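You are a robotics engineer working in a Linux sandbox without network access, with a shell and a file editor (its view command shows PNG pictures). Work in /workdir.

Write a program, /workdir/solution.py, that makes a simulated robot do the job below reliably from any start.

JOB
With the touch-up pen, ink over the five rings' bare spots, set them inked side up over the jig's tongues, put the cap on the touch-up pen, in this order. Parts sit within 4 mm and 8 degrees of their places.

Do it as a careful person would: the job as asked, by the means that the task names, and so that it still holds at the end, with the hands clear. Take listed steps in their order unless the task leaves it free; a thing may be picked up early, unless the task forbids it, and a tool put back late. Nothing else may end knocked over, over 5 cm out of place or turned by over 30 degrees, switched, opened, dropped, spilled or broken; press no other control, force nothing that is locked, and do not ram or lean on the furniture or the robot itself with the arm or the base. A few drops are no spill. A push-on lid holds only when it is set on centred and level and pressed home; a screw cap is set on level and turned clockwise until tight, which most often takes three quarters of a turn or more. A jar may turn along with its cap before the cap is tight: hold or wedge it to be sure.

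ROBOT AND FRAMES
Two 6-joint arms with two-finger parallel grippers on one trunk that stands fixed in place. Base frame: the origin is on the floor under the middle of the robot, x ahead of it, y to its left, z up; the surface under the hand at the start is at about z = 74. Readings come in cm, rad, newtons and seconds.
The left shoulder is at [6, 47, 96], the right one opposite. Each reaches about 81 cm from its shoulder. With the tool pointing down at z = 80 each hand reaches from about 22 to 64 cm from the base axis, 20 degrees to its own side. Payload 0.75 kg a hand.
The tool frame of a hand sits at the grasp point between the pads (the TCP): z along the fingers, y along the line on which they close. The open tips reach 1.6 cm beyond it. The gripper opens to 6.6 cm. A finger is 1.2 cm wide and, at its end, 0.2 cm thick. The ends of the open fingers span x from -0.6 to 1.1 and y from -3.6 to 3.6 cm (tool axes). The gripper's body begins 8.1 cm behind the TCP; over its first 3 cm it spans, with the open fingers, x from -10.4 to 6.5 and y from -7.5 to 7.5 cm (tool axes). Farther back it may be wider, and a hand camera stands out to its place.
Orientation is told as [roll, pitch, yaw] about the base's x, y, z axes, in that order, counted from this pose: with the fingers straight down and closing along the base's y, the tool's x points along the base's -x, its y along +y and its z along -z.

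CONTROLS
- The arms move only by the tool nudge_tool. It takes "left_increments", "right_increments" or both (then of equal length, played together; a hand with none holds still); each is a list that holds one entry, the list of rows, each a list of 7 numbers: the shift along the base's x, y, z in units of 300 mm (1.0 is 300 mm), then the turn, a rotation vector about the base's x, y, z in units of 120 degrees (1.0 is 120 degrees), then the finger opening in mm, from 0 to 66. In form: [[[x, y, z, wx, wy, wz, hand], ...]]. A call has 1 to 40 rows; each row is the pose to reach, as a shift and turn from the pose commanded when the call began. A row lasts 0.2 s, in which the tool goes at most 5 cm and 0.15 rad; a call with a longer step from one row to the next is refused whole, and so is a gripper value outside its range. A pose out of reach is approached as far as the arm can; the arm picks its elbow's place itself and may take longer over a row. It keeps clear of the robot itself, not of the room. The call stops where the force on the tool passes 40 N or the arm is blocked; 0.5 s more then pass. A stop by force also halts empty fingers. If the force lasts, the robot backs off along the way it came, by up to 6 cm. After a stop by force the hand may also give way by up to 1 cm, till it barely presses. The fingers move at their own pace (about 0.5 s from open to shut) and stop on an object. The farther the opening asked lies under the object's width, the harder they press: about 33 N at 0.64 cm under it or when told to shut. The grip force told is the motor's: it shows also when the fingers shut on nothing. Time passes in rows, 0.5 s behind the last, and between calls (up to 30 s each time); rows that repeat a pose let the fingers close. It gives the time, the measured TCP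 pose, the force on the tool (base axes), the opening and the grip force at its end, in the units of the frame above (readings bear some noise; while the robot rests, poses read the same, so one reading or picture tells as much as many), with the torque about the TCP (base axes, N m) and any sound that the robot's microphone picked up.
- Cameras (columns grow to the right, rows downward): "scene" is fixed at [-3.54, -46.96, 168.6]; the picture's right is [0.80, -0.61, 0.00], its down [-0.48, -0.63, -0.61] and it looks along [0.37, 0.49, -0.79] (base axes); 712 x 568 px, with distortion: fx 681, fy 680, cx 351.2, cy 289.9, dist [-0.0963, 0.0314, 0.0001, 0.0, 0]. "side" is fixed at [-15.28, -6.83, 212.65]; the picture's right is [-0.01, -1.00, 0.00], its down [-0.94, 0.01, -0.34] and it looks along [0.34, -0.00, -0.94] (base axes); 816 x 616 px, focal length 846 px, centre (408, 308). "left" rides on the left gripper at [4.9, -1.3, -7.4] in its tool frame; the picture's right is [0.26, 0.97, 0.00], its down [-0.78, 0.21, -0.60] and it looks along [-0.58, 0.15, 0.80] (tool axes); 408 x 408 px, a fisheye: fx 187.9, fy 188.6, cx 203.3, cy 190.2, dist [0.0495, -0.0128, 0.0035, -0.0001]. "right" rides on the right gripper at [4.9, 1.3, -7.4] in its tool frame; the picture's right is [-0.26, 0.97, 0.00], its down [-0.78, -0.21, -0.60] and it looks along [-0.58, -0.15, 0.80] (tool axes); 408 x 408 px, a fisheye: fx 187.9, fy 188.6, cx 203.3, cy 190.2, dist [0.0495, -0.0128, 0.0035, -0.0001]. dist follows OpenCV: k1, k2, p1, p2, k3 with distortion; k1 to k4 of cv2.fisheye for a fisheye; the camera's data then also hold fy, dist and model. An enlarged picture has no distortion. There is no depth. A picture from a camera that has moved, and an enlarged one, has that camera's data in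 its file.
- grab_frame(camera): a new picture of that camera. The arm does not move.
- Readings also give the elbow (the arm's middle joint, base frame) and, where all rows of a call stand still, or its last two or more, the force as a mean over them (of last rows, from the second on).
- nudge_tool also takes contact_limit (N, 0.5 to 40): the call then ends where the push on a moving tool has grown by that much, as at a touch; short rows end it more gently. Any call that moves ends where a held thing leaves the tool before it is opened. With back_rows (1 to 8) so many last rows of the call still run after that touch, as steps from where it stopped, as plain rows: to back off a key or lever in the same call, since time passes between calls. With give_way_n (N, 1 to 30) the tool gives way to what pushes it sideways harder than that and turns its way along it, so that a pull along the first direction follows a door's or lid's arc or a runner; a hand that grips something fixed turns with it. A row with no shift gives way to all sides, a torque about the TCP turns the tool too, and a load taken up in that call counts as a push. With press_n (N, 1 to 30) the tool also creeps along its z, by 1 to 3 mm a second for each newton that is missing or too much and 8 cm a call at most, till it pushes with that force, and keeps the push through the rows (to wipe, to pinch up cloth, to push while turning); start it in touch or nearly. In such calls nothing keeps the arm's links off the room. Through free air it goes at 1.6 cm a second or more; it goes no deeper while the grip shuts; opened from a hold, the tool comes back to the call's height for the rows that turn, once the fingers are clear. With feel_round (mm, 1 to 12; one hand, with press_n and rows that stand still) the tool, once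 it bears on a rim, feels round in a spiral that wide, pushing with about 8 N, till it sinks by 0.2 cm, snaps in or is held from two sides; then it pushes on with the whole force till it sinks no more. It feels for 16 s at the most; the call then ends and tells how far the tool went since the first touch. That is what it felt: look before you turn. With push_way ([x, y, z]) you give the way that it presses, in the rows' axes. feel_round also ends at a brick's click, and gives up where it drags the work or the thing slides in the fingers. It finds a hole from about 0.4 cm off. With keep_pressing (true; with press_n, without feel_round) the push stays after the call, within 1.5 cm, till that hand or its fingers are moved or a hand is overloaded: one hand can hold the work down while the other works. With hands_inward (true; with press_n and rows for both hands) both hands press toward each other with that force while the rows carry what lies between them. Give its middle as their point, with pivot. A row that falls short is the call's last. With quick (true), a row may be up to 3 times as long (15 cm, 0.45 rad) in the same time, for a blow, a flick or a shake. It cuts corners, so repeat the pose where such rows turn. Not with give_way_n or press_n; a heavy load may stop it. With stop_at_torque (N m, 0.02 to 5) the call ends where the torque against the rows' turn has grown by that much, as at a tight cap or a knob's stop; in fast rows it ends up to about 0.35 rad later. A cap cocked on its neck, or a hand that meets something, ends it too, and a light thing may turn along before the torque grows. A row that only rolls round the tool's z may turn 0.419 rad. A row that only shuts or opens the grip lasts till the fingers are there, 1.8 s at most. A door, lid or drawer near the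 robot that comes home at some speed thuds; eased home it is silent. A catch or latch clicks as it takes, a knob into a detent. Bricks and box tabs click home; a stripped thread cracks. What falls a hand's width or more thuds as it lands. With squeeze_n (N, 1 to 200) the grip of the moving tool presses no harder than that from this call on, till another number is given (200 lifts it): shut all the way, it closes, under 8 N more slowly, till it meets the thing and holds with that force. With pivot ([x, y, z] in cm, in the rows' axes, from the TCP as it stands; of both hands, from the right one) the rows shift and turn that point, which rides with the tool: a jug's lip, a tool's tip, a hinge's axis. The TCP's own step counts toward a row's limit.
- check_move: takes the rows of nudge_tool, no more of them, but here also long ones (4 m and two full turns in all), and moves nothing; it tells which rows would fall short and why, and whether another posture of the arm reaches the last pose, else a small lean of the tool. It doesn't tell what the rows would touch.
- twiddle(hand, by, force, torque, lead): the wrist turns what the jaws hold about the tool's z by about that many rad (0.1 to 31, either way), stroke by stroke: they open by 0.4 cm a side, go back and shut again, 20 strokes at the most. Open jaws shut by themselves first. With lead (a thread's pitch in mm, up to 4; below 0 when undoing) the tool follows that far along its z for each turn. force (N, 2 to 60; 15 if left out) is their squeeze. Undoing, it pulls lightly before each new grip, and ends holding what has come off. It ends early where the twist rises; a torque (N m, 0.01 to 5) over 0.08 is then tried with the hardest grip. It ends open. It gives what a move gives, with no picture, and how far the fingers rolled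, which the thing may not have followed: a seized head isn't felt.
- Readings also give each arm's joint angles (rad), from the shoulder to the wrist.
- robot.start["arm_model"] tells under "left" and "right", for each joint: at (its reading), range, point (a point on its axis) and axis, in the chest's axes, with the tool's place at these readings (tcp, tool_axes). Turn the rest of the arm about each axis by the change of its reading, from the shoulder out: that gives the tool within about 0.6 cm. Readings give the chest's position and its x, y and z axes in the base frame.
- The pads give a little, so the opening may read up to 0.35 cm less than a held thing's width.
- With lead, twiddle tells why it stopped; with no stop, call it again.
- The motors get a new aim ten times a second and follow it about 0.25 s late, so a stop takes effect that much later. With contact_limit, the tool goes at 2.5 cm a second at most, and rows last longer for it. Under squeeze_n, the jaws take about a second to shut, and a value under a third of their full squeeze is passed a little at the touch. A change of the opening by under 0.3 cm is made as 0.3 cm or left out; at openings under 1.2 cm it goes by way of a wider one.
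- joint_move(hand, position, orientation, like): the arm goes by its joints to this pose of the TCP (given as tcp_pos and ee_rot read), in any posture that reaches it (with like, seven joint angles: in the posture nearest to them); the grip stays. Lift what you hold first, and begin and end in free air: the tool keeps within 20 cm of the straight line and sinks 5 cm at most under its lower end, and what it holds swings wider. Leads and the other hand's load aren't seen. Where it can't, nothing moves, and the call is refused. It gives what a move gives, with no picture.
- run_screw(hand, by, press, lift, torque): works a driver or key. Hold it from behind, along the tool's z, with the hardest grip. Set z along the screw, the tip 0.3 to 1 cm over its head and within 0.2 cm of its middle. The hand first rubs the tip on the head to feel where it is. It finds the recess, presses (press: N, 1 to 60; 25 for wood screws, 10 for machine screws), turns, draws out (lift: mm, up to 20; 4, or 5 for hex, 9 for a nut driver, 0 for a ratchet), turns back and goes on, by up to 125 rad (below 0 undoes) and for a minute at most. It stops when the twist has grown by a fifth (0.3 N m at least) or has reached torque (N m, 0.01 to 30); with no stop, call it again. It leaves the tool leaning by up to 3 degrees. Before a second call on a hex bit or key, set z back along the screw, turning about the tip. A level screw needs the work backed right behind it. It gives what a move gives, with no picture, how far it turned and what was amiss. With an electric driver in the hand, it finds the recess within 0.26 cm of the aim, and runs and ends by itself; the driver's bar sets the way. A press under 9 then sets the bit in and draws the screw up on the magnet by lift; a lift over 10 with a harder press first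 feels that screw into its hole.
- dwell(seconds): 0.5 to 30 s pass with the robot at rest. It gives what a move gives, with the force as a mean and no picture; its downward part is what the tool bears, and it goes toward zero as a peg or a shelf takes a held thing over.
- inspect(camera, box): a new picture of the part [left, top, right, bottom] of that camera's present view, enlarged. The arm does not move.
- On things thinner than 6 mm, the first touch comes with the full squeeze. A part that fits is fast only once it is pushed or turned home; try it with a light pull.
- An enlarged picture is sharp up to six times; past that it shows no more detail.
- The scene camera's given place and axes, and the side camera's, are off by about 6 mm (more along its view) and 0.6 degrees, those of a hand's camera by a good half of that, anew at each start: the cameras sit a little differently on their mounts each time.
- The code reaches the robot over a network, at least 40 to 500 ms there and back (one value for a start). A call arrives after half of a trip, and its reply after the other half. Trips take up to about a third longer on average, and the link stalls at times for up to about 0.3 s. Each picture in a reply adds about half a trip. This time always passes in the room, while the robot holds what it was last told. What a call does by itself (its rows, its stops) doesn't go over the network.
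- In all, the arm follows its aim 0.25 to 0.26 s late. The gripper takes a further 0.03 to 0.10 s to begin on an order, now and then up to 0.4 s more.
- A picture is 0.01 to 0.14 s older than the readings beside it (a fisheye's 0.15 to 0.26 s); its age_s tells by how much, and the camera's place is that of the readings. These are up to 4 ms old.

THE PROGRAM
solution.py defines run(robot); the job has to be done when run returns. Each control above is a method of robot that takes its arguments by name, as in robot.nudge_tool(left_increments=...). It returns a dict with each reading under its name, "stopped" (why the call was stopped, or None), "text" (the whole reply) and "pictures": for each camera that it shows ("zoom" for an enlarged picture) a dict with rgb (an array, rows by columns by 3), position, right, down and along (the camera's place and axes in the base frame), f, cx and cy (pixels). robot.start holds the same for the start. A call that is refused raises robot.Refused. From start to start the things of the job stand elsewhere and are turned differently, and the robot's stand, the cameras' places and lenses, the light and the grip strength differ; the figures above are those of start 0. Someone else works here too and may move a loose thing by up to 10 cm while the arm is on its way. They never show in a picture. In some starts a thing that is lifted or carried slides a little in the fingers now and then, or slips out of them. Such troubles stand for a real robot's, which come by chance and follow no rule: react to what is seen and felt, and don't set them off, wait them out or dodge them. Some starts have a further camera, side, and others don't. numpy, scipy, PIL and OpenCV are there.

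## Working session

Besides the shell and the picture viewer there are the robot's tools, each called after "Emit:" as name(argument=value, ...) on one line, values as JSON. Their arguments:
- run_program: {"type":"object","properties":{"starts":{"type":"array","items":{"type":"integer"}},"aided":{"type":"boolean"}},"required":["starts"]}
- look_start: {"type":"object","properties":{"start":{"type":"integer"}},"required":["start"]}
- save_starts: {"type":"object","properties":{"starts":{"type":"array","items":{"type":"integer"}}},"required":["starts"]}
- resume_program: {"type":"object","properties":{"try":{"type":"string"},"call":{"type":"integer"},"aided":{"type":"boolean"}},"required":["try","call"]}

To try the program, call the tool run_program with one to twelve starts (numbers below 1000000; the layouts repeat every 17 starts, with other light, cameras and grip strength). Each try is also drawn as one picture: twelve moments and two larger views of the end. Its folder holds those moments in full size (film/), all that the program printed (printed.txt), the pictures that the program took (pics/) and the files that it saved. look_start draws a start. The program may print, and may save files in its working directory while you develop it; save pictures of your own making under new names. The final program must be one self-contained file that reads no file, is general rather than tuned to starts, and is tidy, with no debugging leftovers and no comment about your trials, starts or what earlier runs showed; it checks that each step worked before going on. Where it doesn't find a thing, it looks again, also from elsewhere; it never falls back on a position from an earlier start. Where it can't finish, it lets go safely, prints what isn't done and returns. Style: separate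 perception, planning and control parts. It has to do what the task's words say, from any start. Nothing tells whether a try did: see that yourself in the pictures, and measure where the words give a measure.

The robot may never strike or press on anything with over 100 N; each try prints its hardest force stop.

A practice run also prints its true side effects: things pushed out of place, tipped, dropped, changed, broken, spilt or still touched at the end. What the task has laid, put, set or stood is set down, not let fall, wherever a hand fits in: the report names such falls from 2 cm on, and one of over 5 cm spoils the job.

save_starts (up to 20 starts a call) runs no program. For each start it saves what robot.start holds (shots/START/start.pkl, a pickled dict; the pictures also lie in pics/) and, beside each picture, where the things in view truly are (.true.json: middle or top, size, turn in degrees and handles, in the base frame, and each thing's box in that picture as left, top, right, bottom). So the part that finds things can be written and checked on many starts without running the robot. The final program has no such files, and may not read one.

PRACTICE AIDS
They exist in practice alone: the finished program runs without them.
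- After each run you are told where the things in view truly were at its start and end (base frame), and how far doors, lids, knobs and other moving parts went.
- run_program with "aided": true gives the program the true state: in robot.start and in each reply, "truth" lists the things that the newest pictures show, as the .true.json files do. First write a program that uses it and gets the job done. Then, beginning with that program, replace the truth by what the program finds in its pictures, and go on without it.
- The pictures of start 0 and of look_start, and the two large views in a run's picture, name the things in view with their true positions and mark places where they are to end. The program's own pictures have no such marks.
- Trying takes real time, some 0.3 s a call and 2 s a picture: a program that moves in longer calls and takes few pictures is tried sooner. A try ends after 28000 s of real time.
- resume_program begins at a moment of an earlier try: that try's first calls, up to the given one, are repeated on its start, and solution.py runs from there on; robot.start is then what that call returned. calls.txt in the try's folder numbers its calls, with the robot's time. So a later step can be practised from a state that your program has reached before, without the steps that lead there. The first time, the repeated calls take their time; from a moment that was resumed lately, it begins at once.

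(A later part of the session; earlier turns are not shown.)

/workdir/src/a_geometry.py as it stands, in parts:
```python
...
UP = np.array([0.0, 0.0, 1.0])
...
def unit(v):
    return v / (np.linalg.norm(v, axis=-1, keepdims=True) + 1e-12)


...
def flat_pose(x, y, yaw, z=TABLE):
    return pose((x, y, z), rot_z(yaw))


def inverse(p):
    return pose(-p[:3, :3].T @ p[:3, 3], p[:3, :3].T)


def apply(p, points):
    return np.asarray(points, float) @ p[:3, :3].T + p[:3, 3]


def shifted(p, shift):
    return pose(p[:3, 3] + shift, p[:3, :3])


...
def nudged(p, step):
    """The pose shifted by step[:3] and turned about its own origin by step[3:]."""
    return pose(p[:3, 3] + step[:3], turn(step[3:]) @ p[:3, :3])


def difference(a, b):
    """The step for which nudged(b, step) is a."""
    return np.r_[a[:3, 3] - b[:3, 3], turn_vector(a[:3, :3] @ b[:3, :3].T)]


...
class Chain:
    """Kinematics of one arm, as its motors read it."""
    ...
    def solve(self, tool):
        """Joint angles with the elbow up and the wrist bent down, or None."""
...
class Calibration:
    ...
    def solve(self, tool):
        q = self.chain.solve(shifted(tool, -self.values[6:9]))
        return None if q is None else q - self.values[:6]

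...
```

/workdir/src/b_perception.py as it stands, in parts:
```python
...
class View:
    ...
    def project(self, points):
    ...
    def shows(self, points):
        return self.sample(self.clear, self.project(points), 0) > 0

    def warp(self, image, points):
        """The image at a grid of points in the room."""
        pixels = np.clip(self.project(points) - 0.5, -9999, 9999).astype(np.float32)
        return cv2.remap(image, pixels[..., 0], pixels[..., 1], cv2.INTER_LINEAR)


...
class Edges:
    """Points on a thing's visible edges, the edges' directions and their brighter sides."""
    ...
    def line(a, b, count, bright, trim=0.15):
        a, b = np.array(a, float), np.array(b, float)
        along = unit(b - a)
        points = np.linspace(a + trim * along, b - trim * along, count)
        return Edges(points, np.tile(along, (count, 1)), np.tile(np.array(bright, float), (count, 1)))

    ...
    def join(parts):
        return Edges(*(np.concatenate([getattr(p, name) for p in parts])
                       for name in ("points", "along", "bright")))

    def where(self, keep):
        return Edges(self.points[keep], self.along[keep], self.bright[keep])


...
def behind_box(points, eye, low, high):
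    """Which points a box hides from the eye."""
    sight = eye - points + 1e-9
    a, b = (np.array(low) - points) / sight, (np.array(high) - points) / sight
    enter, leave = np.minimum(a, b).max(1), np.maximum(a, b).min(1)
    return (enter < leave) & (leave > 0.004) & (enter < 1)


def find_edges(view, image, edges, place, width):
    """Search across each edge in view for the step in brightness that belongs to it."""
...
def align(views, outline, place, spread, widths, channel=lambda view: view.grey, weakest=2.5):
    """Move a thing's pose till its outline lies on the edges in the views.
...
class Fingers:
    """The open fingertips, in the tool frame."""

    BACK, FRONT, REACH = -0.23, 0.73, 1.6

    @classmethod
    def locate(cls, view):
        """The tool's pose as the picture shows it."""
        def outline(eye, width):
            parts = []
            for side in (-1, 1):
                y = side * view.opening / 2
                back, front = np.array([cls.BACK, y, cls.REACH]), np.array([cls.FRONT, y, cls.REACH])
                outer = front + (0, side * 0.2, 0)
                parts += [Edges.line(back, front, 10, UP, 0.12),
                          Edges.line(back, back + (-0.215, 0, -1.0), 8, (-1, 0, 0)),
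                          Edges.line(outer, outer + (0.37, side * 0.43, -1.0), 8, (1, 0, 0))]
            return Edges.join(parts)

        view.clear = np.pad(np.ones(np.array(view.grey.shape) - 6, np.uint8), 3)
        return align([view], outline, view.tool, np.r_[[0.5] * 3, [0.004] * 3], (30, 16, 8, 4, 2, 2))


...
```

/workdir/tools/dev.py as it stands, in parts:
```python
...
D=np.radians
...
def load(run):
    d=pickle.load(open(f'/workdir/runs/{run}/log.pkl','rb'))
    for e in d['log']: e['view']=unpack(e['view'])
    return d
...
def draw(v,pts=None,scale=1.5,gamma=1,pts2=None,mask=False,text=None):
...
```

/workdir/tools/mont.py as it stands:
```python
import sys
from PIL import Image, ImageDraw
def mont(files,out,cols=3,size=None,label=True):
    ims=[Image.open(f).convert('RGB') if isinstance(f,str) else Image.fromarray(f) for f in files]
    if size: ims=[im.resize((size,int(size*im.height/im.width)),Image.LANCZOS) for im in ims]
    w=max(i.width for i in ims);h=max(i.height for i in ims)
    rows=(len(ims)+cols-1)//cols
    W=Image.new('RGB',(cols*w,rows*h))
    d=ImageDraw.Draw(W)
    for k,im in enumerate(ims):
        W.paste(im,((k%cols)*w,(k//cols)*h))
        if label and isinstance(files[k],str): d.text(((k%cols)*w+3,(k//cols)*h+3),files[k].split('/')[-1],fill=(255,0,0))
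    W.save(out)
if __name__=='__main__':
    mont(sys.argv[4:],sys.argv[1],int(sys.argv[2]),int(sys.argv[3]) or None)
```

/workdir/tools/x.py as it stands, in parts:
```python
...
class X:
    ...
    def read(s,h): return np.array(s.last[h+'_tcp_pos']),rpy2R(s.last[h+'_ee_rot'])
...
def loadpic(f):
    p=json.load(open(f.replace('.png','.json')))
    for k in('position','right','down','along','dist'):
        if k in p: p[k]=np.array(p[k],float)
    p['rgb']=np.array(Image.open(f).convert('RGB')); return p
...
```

View /tmp/m.png

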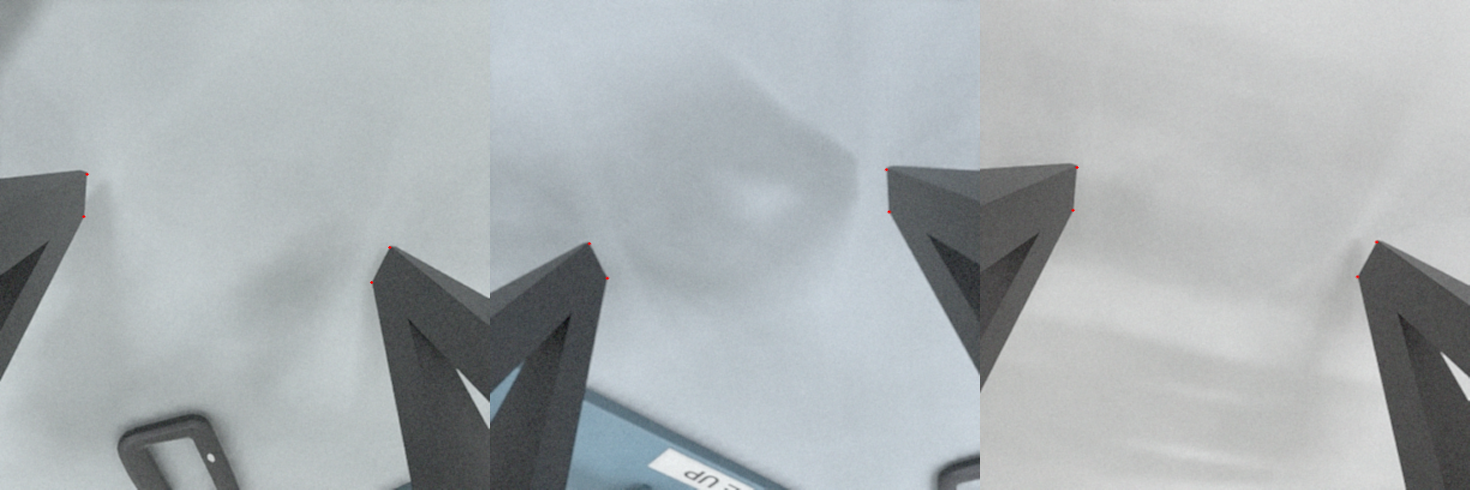

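```bash
cd /workdir; cat > /tmp/t1.py <<'E'
import sys; sys.path.insert(0,'/workdir/tools')
from dev import *
V=[];TO=[]
for s in (0,2,3,6,10,13,15):
    L=load(f'015_start{s}')['log']
    for k,e in enumerate(L):
        if e['tag']=='finger':
            v=e['view']; f=Fingers.locate(v); V.append([v,f.pose]); TO.append(L[k+2]['touch'])
def ol(p,v):
    parts=[]
    for side in(-1,1):
        y=side*v.opening/2
        back,front=np.array([-.23,y,1.6]),np.array([p[0],y,1.6]); outer=front+(0,side*.2,0)
        parts+=[Edges.line(back,front,10,UP,.12),Edges.line(back,back+(p[1],0,-1),8,(-1,0,0)),Edges.line(outer,outer+(p[2],side*p[3],-1),8,(1,0,0))]
    return Edges.join(parts)
p=np.array([.73,-.215,.37,.43])
for it in range(3):
    obs=[]
    for v,T in V:
        E=ol(p,v); _,px,nr,st=find_edges(v,v.grey,E,T,5); obs.append((px,nr,st>3))
    def res(x):
        return np.concatenate([(((v.project(apply(shifted(T,x[4+3*i:7+3*i]),ol(x[:4],v).points))-o[0])*o[1]).sum(1)*o[2]) for i,((v,T),o) in enumerate(zip(V,obs))])
    r=least_squares(res,np.r_[p,np.zeros(3*len(V))],loss='soft_l1',f_scale=.5); p=r.x[:4]
    for i,w in enumerate(V): w[1]=shifted(w[1],r.x[4+3*i:7+3*i])
    print(p.round(3).tolist(),np.median(np.abs(r.fun))*1.48)
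print(r.fun.reshape(len(V),-1)[0::2].mean(0).round(1))
dz=np.array([(inverse(v.tool)@T)[2,3] for v,T in V]); print(np.array(TO),dz,np.array(TO)-dz,np.std(np.array(TO)-dz),np.std(TO))
E
python /tmp/t1.py
```

```text
[0.757, -0.184, 0.173, 0.796] 0.33576029370262617
[0.763, -0.184, 0.2, 0.311] 0.3414012000732162
[0.76, -0.184, 0.182, 0.471] 0.32806792603431534
[-0.5 -0.4 -0.3 -0.3 -0.3 -0.2 -0.2 -0.2 -0.2 -0.1  0.1 -0.1 -0.2 -0.4 -0.5 -0.7 -0.9 -1.  -0.1 -0.1 -0.  -0.   0.   0.   0.1  0.1 -0.1 -0.1 -0.1 -0.1 -0.1 -0.1 -0.1
 -0.1 -0.1 -0.1  0.   0.  -0.1 -0.1 -0.2 -0.2 -0.3 -0.4 -0.1 -0.  -0.   0.   0.1  0.1  0.1  0.1]
[ 0.02  0.23  0.19  0.23 -0.05 -0.22  0.01  0.35  0.46  0.18 -0.02  0.09  0.12 -0.11] [ 0.07  0.15  0.08  0.02 -0.01 -0.21 -0.07  0.13  0.38  0.14 -0.03  0.05 -0.01 -0.06] [-0.05  0.08  0.11  0.21 -0.04 -0.01  0.07  0.22  0.08  0.03  0.01  0.04  0.13 -0.05] 0.08488417809643299 0.17673869245961196
```

```bash
cd /workdir; python - <<'E'
s=open('src/b_perception.py').read()
s=s.replace("BACK, FRONT, REACH = -0.23, 0.73, 1.6","BACK, FRONT, REACH = -0.23, 0.75, 1.6").replace("back + (-0.215, 0, -1.0)","back + (-0.19, 0, -1.0)").replace("(0.37, side * 0.43, -1.0)","(0.18, side * 0.47, -1.0)")
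open('src/b_perception.py','w').write(s)
E
cat > /tmp/t2.py <<'E'
import sys; sys.path.insert(0,'/workdir/tools')
from dev import *
from mont import mont
ims=[]
for s in (0,2,3,6,10,13,15):
    for k,e in enumerate(load(f'015_start{s}')['log']):
        if e['tag']=='holder':
            v=e['view']; print(s,k,v.eye,[(t['name'],t['centre'],t['yaw'],t['tilt']) for t in e['truth'] if 'pen' in t['name']] if k==len(load(f'015_start{s}')['log'])-1 else '')
            if s in(0,6): ims.append(draw(v,None,1.15,.8))
mont(ims,'/tmp/m.png',3)
E
python /tmp/t2.py
```

```text
0 31 [ 33.76 -32.89 105.58] 
0 32 [ 33.2  -44.3   99.28] 
0 33 [ 26.01 -24.62  99.11] [('touch-up pen', [40.3, -33.3, 81.7], -101.0, 178), ('pen holder', [41.1, -30.1, 77.3], -101.0, 0), ('pen cap', [41.6, -27.2, 76.5], -101.0, 180)]
2 32 [ 38.31 -17.81 104.88] 
2 33 [ 38.01 -29.3   99.54] 
2 34 [30.69 -9.98 98.94] [('touch-up pen', [46.7, -18.8, 81.7], -72.0, 178), ('pen cap', [44.9, -12.8, 76.5], -72.0, 180), ('pen holder', [45.8, -15.6, 77.3], -72.0, 0)]
3 31 [ 38.77 -23.88 105.05] 
3 32 [ 38.26 -35.15  99.19] 
3 33 [ 31.15 -15.74  98.99] [('touch-up pen', [47.0, -24.5, 81.7], -71.0, 178), ('pen cap', [45.1, -18.6, 76.5], -71.0, 180), ('pen holder', [46.1, -21.3, 77.3], -71.0, 0)]
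6 33 [ 40.42 -26.45 105.12] 
6 34 [ 39.71 -37.77  99.41] 
6 35 [ 32.52 -18.32  99.08] [('touch-up pen', [49.0, -27.0, 81.7], -65.0, 178), ('pen cap', [46.5, -21.4, 76.5], -65.0, 180), ('pen holder', [47.7, -24.0, 77.3], -65.0, 0)]
10 32 [ 34.63 -24.34 105.07] 
10 33 [ 34.03 -35.65  99.25] 
10 34 [ 26.76 -16.35  98.88] [('touch-up pen', [42.2, -25.1, 81.7], -81.0, 178), ('pen cap', [41.3, -19.0, 76.5], -81.0, 180), ('pen holder', [41.8, -21.9, 77.3], -81.0, 0)]
13 30 [ 40.94 -18.78  98.64] 
13 31 [33.43  0.86 98.36] [('touch-up pen', [49.4, -8.2, 81.7], -73.0, 178), ('pen cap', [47.7, -2.2, 76.5], -73.0, 180), ('pen holder', [48.6, -5.0, 77.3], -73.0, 0)]
15 30 [ 30.48 -33.01 105.67] 
15 31 [ 29.86 -44.37  99.56] 
15 32 [ 22.49 -24.75  99.36] [('touch-up pen', [37.7, -33.6, 81.7], -90.0, 178), ('pen cap', [37.8, -27.5, 76.5], -90.0, 180), ('pen holder', [37.8, -30.3, 77.3], -90.0, 0)]
```

View /tmp/m.png

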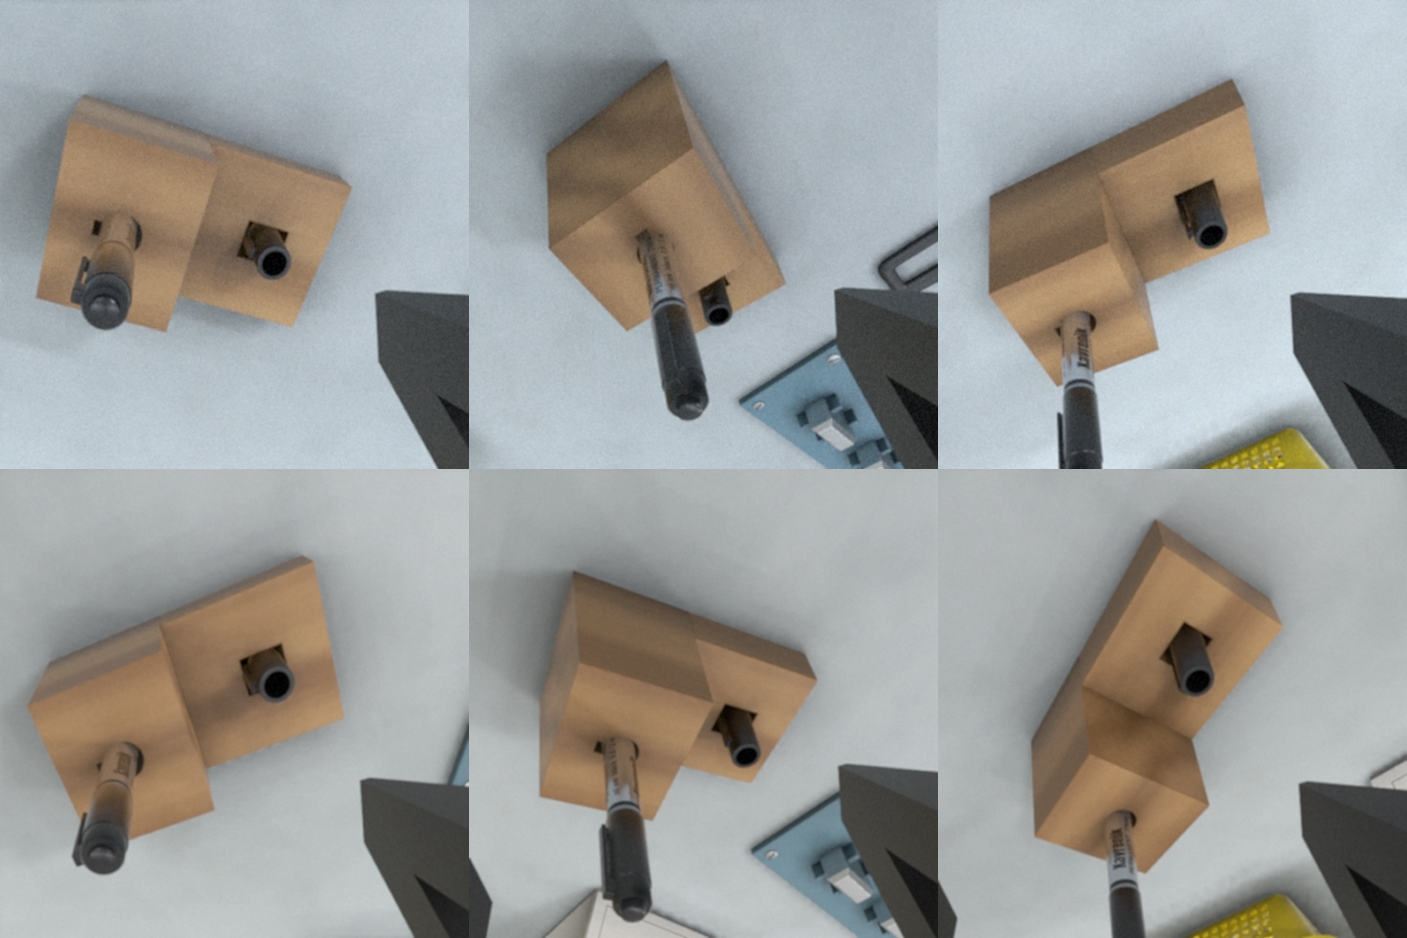

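```bash
cd /workdir; cat >> src/b_perception.py <<'E'


def circle(centre, radius, count, outward=1):
    """Edges round a level circle; outward is 1 if it is brighter outside, else -1."""
    angles = np.linspace(0, 2 * np.pi, count, endpoint=False)
    out = np.stack([np.cos(angles), np.sin(angles), 0 * angles], 1)
    return Edges(np.array(centre) + radius * out, np.cross(UP, out), outward * out)


class Holder:
    """The wooden pen holder. Its frame lies under its middle, x toward the high end."""

    HALF = np.array([5.5, 3.0])
    STEP, HIGH, LOW = 0.5, 6.6, 2.0
    HOLE, HOLE_RADIUS = 3.0, 0.75
    SOCKET = (-3.7, -1.9, 0.7)

    @classmethod
    def blocks(cls):
        (length, width), step = cls.HALF, cls.STEP
        return (np.array([(-length, -width, 0), (length, width, cls.LOW)]),
                np.array([(step, -width, 0), (length, width, cls.HIGH)]))

    @classmethod
    def outline(cls, eye, width):
        length, half = cls.HALF
        side_view = np.array([(-length, 0, 0), (length, 0, 0), (length, 0, cls.HIGH),
                              (cls.STEP, 0, cls.HIGH), (cls.STEP, 0, cls.LOW), (-length, 0, cls.LOW)])
        across = np.array([0, 1.0, 0])
        normals = np.cross(across, unit(np.roll(side_view, -1, 0) - side_view))
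        parts = []
        for k, (a, b) in enumerate(zip(side_view, np.roll(side_view, -1, 0))):
            lines = [(a - half * across, a + half * across, normals[k - 1])]
            lines += [(a + s * half * across, b + s * half * across, s * across) for s in (-1, 1)]
            for start, end, other in lines:
                if (normals[k] @ (eye - start)) * (other @ (eye - start)) < 0:
                    parts.append(Edges.line(start, end, 16, -normals[k] - other, 0.3))
        edges = Edges.join(parts)
        for low, high in cls.blocks():
            for toward in (eye, 2 * edges.points - eye):
                edges = edges.where(~behind_box(edges.points, toward, low + 0.03, high - 0.03))
        return edges

    @classmethod
    def fit(cls, views, place, spread, widths):
        return align(views, cls.outline, place, spread, widths, woodiness, 1.5)


def woodiness(view):
    """How much redder than blue each pixel is, whatever its brightness."""
    red, blue = view.rgb[..., 0], view.rgb[..., 2]
    return 200 * (red - blue) / (red + blue + 30)
E
cat > tools/ba.py <<'E'
"""generic bundle adjustment of model params"""
from dev import *
def bundle(V,outline,setp,p,sig,SP,chan,widths,its=4,weak=2):
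    """V: list of [views,pose,guess]"""
    p0=p.copy(); n=len(p)
    for it in range(its):
        setp(p); A=np.diag(1/np.array(sig)**2); b=-A@(p-p0); rms=[]
        for w in V:
            f=align(w[0],outline,w[2],SP,widths,chan,weak); T=w[1]=f.pose; O=[]
            for v in w[0]:
                eye=apply(inverse(T),v.eye); E=outline(eye,2); vis=v.shows(apply(T,E.points)); _,px,nr,st=find_edges(v,chan(v),E,T,max(2,widths[-1])); O.append((v,eye,vis,px,nr,st))
            def miss(T): return np.concatenate([((v.project(apply(T,outline(eye,2).points[vis]))-px)*nr).sum(1) for v,eye,vis,px,nr,st in O])
            try:
                m=miss(T); Jp=np.stack([miss(nudged(T,1e-5*e))-m for e in np.eye(6)],1)/1e-5; Jm=[]
                for e in np.eye(n): setp(p+1e-5*e); Jm.append((miss(T)-m)/1e-5)
            except (IndexError,ValueError): setp(p); print('skip'); continue
            setp(p); Jm=np.array(Jm).T; W=(np.concatenate([o[5] for o in O])>weak)/(.25+m**2)/4
            Hpp=Jp.T*W@Jp+np.diag(SP**-2.); Hpm=Jp.T*W@Jm; gp=Jp.T@(W*m)+difference(T,w[2])/SP**2
            A+=Jm.T*W@Jm-Hpm.T@np.linalg.solve(Hpp,Hpm); b-=Jm.T@(W*m)-Hpm.T@np.linalg.solve(Hpp,gp); rms.append(np.median(np.abs(m))*1.48)
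        p=p+np.linalg.solve(A,b); print(round(np.mean(rms),3),np.round(p,3).tolist())
    setp(p); return p
E
cat > /tmp/t3.py <<'E'
import sys; sys.path.insert(0,'/workdir/tools')
from ba import *
from mont import mont
from x import *
V=[]
for s in (0,2,3,6,10,13,15):
    for e in load(f'015_start{s}')['log']:
        if e['tag']=='holder':
            t=[t for t in e['truth'] if t['name']=='pen holder'][0]; T=flat_pose(*t['centre'][:2],D(t['yaw'])); V.append([[e['view']],T,T])
def setp(p): Holder.HALF=p[:2]; Holder.STEP,Holder.HIGH,Holder.LOW=p[2:5]
bundle(V,Holder.outline,setp,np.array([5.5,3,.5,6.6,2]),[.05,.05,.5,.05,.5],np.r_[.5,.5,.15,.004,.004,.05],woodiness,(14,8,4,2,2))
for w in V:
    f=Holder.fit(w[0],w[2],np.r_[.5,.5,.15,.004,.004,.05],(14,8,4,2,2)); print(round(f.score,2),(difference(w[1],w[2])*[1,1,1,57,57,57]).round(2)[[0,1,2,5]],end=' | ')
ims=[]
for w in (V[0],V[9],V[12]):
    v=w[0][0]
    for c,z in (((3,0),Holder.HIGH),((-3,0),Holder.LOW)):
        g=np.stack(np.meshgrid(np.linspace(-1.5,1.5,240)+c[0],np.linspace(1.5,-1.5,240)+c[1],[z]),-1)[:,:,0]
        im=np.clip(v.warp(v.rgb,apply(w[1],g))*1.5,0,255).astype(np.uint8); im[::40,::3]=255; im[::3,::40]=255; ims.append(im)
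mont(ims,'/tmp/m.png',6)
mont([f'runs/012_start0/pics/'+f for f in sorted(__import__('os').listdir('runs/012_start0/pics')) if f.endswith('png')][-6:],'/tmp/m2.png',3,408)
E
python /tmp/t3.py
```

```text
Traceback (most recent call last):
  File "/tmp/t3.py", line 11, in <module>
    bundle(V,Holder.outline,setp,np.array([5.5,3,.5,6.6,2]),[.05,.05,.5,.05,.5],np.r_[.5,.5,.15,.004,.004,.05],woodiness,(14,8,4,2,2))
    ~~~~~~^^^^^^^^^^^^^^^^^^^^^^^^^^^^^^^^^^^^^^^^^^^^^^^^^^^^^^^^^^^^^^^^^^^^^^^^^^^^^^^^^^^^^^^^^^^^^^^^^^^^^^^^^^^^^^^^^^^^^^^^^^^^
  File "/workdir/tools/ba.py", line 9, in bundle
    f=align(w[0],outline,w[2],SP,widths,chan,weak); T=w[1]=f.pose; O=[]
  File "/workdir/src/b_perception.py", line 161, in align
    edges = outline(apply(inverse(place), view.eye), width)
  File "/workdir/src/b_perception.py", line 320, in outline
    edges = edges.where(~behind_box(edges.points, toward, low + 0.03, high - 0.03))
                         ~~~~~~~~~~^^^^^^^^^^^^^^^^^^^^^^^^^^^^^^^^^^^^^^^^^^^^^^^
  File "/workdir/src/b_perception.py", line 122, in behind_box
    sight = eye - points + 1e-9
            ~~~~^~~~~~~~
ValueError: operands could not be broadcast together with shapes (116,3) (115,3) 
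```

View /tmp/m.png

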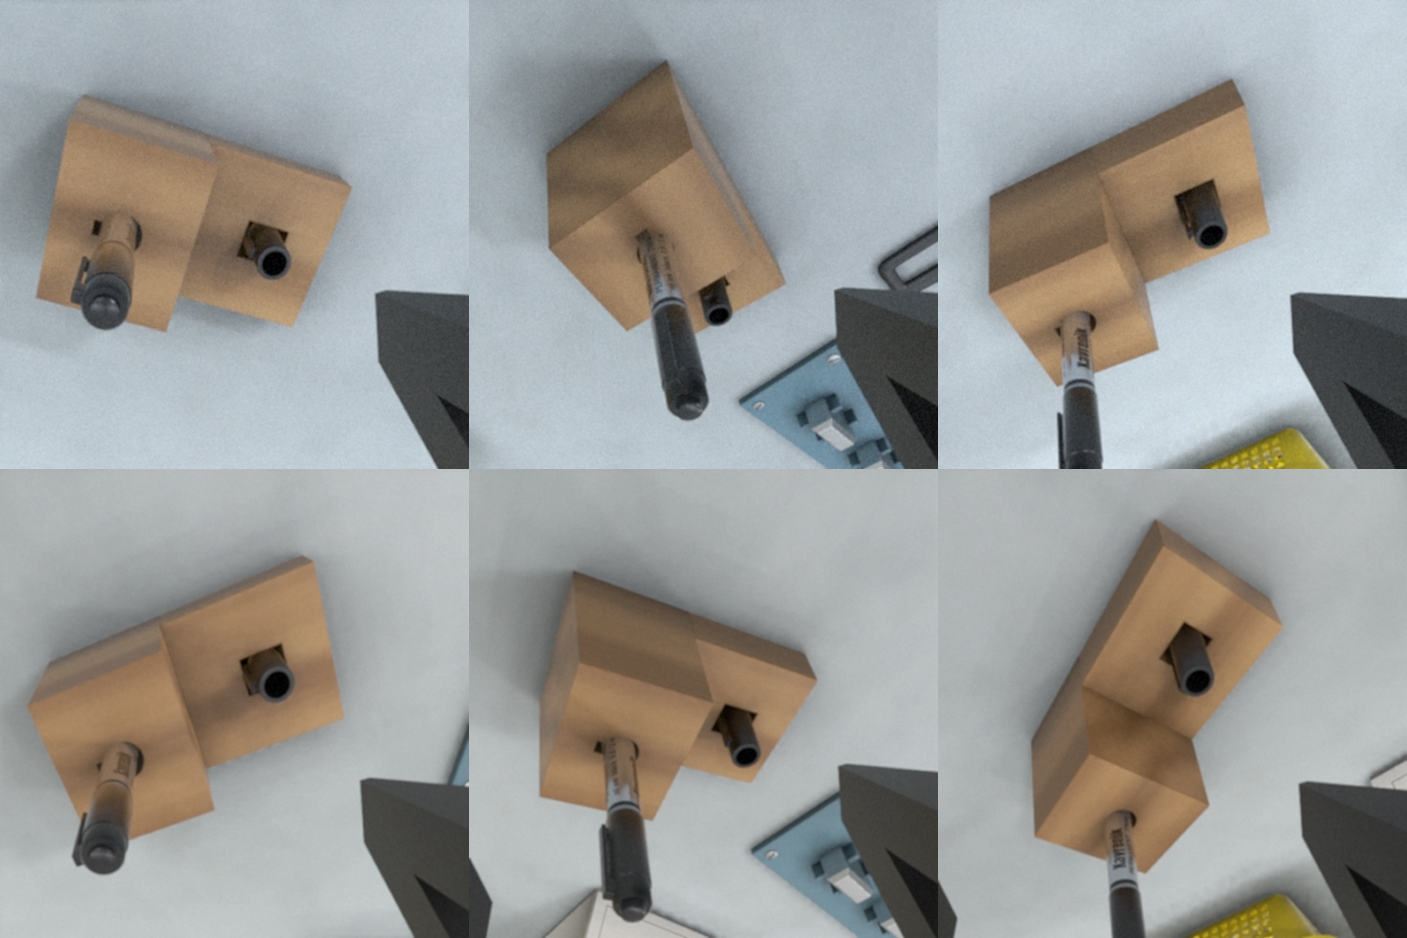

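View /tmp/m2.png

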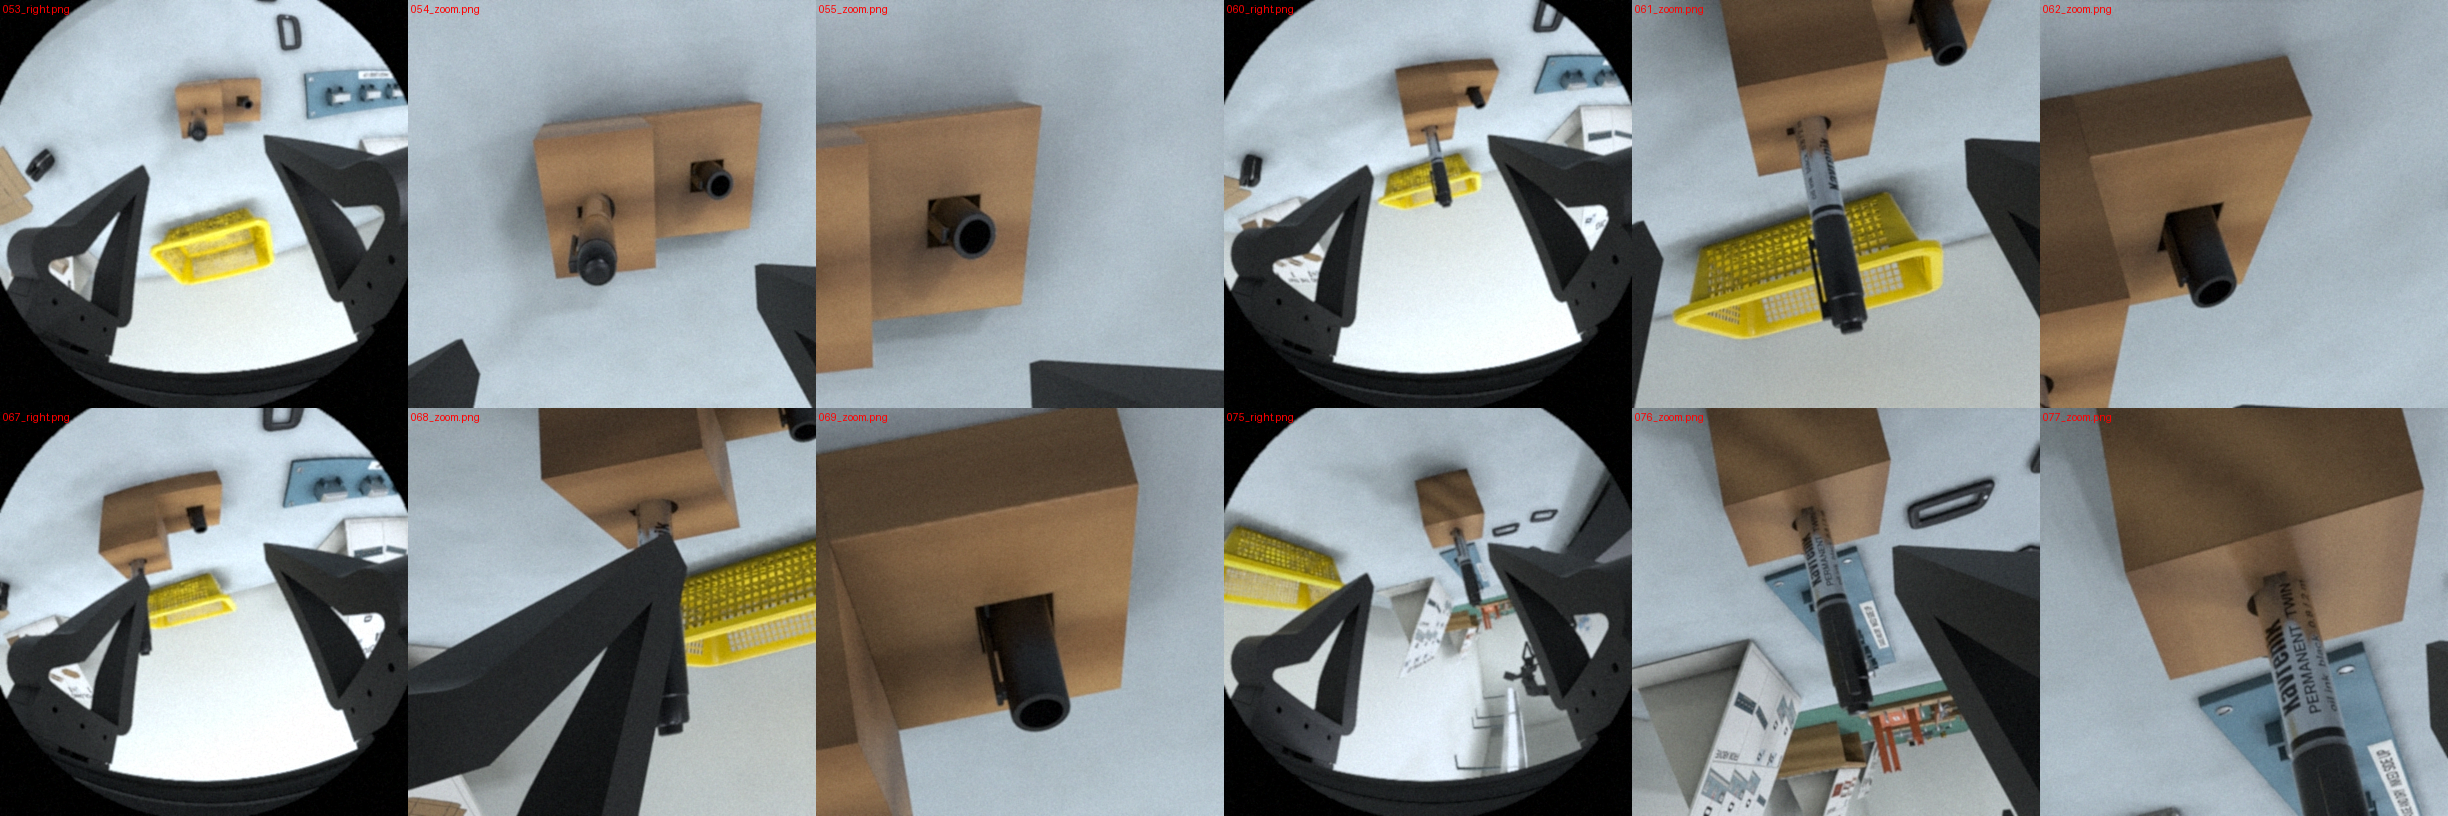

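```bash
cd /workdir; python - <<'E'
s=open('src/b_perception.py').read()
s=s.replace('''        for low, high in cls.blocks():
            for toward in (eye, 2 * edges.points - eye):
                edges = edges.where(~behind_box(edges.points, toward, low + 0.03, high - 0.03))
        return edges
''','''        on_wood = [behind_box(edges.points, toward, low + 0.03, high - 0.03)
                   for low, high in cls.blocks() for toward in (eye, 2 * edges.points - eye)]
        return edges.where(~np.any(on_wood, axis=0))
''')
open('src/b_perception.py','w').write(s)
E
rm -f /tmp/m.png /tmp/m2.png; python /tmp/t3.py
```

```text
0.43 [5.502, 2.985, 0.51, 6.63, 2.185]
0.19 [5.502, 2.983, 0.513, 6.633, 2.199]
0.18 [5.502, 2.982, 0.513, 6.634, 2.201]
0.18 [5.502, 2.982, 0.513, 6.634, 2.201]
0.94 [ 0.06  0.08 -0.04  0.23] | 0.84 [ 0.18  0.2  -0.04  0.22] | 0.98 [ 0.1  -0.18 -0.19  0.29] | 0.95 [ 0.17  0.05  0.06 -0.02] | 0.97 [ 0.27  0.04  0.14 -0.09] | 0.96 [ 0.01 -0.15 -0.13  0.04] | 0.95 [0.06 0.12 0.03 0.14] | 0.96 [ 0.06  0.06 -0.02  0.18] | 0.96 [ 0.13  0.11 -0.04  0.2 ] | 0.95 [ 0.21  0.08  0.02 -0.13] | 0.96 [ 0.27  0.04 -0.03 -0.23] | 0.96 [0.33 0.11 0.01 0.05] | 0.94 [-0.04  0.05 -0.01  0.24] | 0.95 [ 0.04  0.07 -0.01  0.32] | 0.96 [-0.    0.04 -0.01  0.22] | 0.97 [-0.04  0.14 -0.08 -0.38] | 0.96 [ 0.03  0.12 -0.02 -0.49] | 0.94 [0.02 0.09 0.15 0.06] | 0.95 [-0.07  0.03  0.2   0.12] | 0.96 [-0.01  0.06  0.12  0.05] | 
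```

View /tmp/m.png

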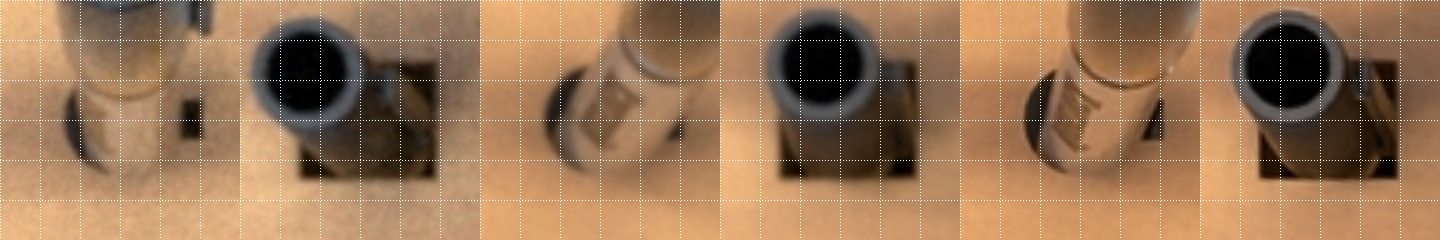

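View /tmp/m2.png

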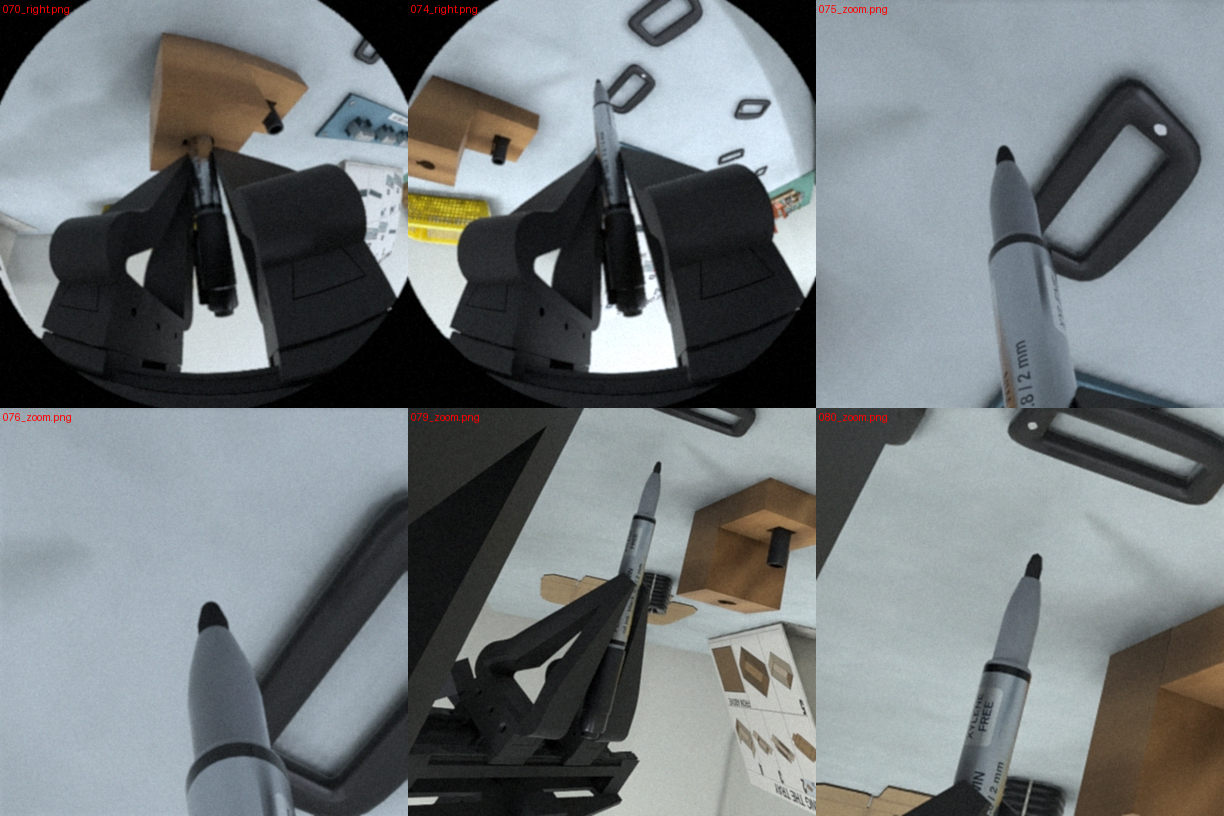

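```bash
cd /workdir; cat > /tmp/t4.py <<'E'
import sys; sys.path.insert(0,'/workdir/tools')
from dev import *
import x, json
A=x.loadpic('shots/0/pics/000_scene.png'); B=x.loadpic('shots/0/pics/000_side.png')
print({k:v for k,v in A.items() if k!='rgb'})
def tri(a,b):
    r=least_squares(lambda X:np.r_[x.project(A,X)[0]-a,x.project(B,X)[0]-b],[20,40,80.]); return r.x,r.fun
print(tri((97,152),(60,401)))
# edge line: scene points on the platform's front edge; side edge rows
def res(p):
    o=[]
    ys=np.linspace(-70,70,1401); P=np.c_[0*ys+p[0],ys,0*ys+p[1]]
    for pic,pts in((A,[(133,194),(300,388),(420,531)]),(B,[(200,399),(400,395),(600,393)])):
        uv=x.project(pic,P)
        for q in pts: d=uv-q; k=np.argmin((d**2).sum(1)); t=unit(uv[k+1]-uv[k]); o.append(t[0]*d[k,1]-t[1]*d[k,0])
    return o
r=least_squares(res,[18,80.]); print(r.x,r.fun)
S=pickle.load(open('shots/0/start.pkl','rb')); c=Chain(S['arm_model']['right'],np.array(S['chest position'])); print(c.limits,c.upper,c.fore,c.hand,c.bend,c.shoulder)
for s in range(17):
    S=pickle.load(open(f'shots/{s}/start.pkl','rb')); T=json.load(open(f'shots/{s}/pics/000_scene.true.json'))['things']
    print(s,S['left_tcp_pos'],S['right_tcp_pos'],[t['centre'][:2] for t in T if t['name']=='drying jig'],sum(t['name']=='coated ring' for t in T),list(S['pictures']))
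E
python /tmp/t4.py
```

```text
{'position': array([ -3.54, -46.96, 168.6 ]), 'right': array([ 0.8 , -0.61,  0.  ]), 'down': array([-0.48, -0.63, -0.61]), 'along': array([ 0.37,  0.49, -0.79]), 'f': 681.0, 'cx': 351.2, 'cy': 289.9, 'fy': 680.0, 'dist': array([-0.1 ,  0.03,  0.  ,  0.  ,  0.  ]), 'model': 'radial', 'age_s': 0.056}
(array([13.46, 40.35, 99.72]), array([-1.61,  1.28, -0.04, -1.83]))Traceback (most recent call last):
  File "/tmp/t4.py", line 17, in <module>
    r=least_squares(res,[18,80.]); print(r.x,r.fun)
    return func(*args, **kwargs)
    result = trf(vector_fun.fun, vector_fun.jac, x0, f0, J0, lb, ub, ftol, xtol,
                 gtol, max_nfev, x_scale, loss_function, tr_solver,
                 tr_options.copy(), verbose, callback=callback_wrapped)
    return trf_no_bounds(
        fun, jac, x0, f0, J0, ftol, xtol, gtol, max_nfev, x_scale,
        loss_function, tr_solver, tr_options, verbose, callback=callback)
    f_new = fun(x_new)
    self._update_fun()
    ~~~~~~~~~~~~~~~~^^
    self.f = self.fun_wrapped(xp_copy(self.x))
             ~~~~~~~~~~~~~~~~^^^^^^^^^^^^^^^^^
    return np.atleast_1d(self.fun(x))
                         ~~~~~~~~^^^
    return self.f(x, *self.args, **self.kwargs)
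           ~~~~~~^^^^^^^^^^^^^^^^^^^^^^^^^^^^^^
  File "/tmp/t4.py", line 15, in res
    for q in pts: d=uv-q; k=np.argmin((d**2).sum(1)); t=unit(uv[k+1]-uv[k]); o.append(t[0]*d[k,1]-t[1]*d[k,0])
                                                             ~~^^^^^
IndexError: index 1401 is out of bounds for axis 0 with size 1401
```

```bash
cd /workdir; sed -i 's/np.linspace(-70,70,1401)/np.linspace(-50,50,1401)/; s/k=np.argmin((d\*\*2).sum(1));/k=min(np.argmin((d**2).sum(1)),1398);/' /tmp/t4.py; python /tmp/t4.py 2>&1 | tail -26; python - <<'E'
import sys; sys.path.insert(0,'/workdir/tools')
from mont import mont
mont([f'/workdir/shots/{s}/pics/000_scene.png' for s in (1,4,7,9,12,14)],'/tmp/m.png',3,480,False)
E
```

```text
{'position': array([ -3.54, -46.96, 168.6 ]), 'right': array([ 0.8 , -0.61,  0.  ]), 'down': array([-0.48, -0.63, -0.61]), 'along': array([ 0.37,  0.49, -0.79]), 'f': 681.0, 'cx': 351.2, 'cy': 289.9, 'fy': 680.0, 'dist': array([-0.1 ,  0.03,  0.  ,  0.  ,  0.  ]), 'model': 'radial', 'age_s': 0.056}
(array([13.46, 40.35, 99.72]), array([-1.61,  1.28, -0.04, -1.83]))
[  70.84 -117.72] [ -1.41  -8.29 -10.77   6.7    5.45   6.2 ]
[[-3.05  3.05]
 [-1.82  1.22]
 [ 0.03  3.11]
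 [-3.05  3.05]
 [-1.83  2.2 ]
 [-3.05  3.05]] 30.58327320611709 30.000324998239606 19.970813704003163 0.19579847000673273 [  6.02 -47.    96.01]
0 [28.81, 3.5, 106.99] [37.98, -41.32, 111.25] [[43.4, 4.0]] 5 ['scene', 'right', 'left', 'side']
1 [35.35, 22.32, 104.08] [34.22, -8.89, 99.18] [[48.4, 19.0]] 5 ['scene', 'right', 'left', 'side']
2 [33.61, 11.19, 104.35] [31.26, -16.71, 108.93] [[48.4, 14.0]] 5 ['scene', 'right', 'left', 'side']
3 [37.63, 18.24, 99.26] [32.98, -12.86, 99.24] [[58.4, 9.0]] 5 ['scene', 'right', 'left', 'side']
4 [33.04, 12.75, 103.47] [27.19, -10.11, 106.52] [[58.3, 9.0]] 5 ['scene', 'right', 'left', 'side']
5 [34.07, 9.61, 101.84] [40.79, -26.94, 104.37] [[48.4, 14.0]] 5 ['scene', 'right', 'left', 'side']
6 [33.18, 12.36, 99.22] [30.91, -17.3, 109.07] [[48.4, 9.0]] 5 ['scene', 'right', 'left', 'side']
7 [31.24, 16.72, 105.85] [32.21, -14.58, 103.54] [[48.4, 9.0]] 5 ['scene', 'right', 'left', 'side']
8 [31.76, 15.61, 102.69] [33.85, -10.55, 104.12] [[43.4, 14.0]] 5 ['scene', 'right', 'left', 'side']
9 [34.98, 5.67, 101.81] [44.92, -30.82, 101.54] [[58.4, 4.0]] 5 ['scene', 'right', 'left', 'side']
10 [33.15, 12.42, 101.69] [37.44, -18.6, 99.29] [[48.4, 14.0]] 5 ['scene', 'right', 'left', 'side']
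11 [38.79, 33.42, 107.54] [35.3, -1.83, 98.98] [[43.4, 24.0]] 5 ['scene', 'right', 'left', 'side']
12 [32.43, 14.33, 104.0] [31.99, -15.17, 106.41] [[48.4, 14.0]] 5 ['scene', 'right', 'left', 'side']
13 [37.0, 27.64, 105.23] [33.52, -11.39, 99.21] [[53.4, 24.0]] 5 ['scene', 'right', 'left', 'side']
14 [37.34, 18.87, 102.23] [32.91, -13.11, 99.28] [[53.4, 14.0]] 5 ['scene', 'right', 'left', 'side']
15 [35.22, 4.07, 102.7] [44.89, -38.82, 105.2] [[53.3, -1.0]] 5 ['scene', 'right', 'left', 'side']
16 [35.27, 3.25, 99.08] [33.96, -24.38, 108.6] [[53.3, -1.0]] 5 ['scene', 'right', 'left', 'side']
```

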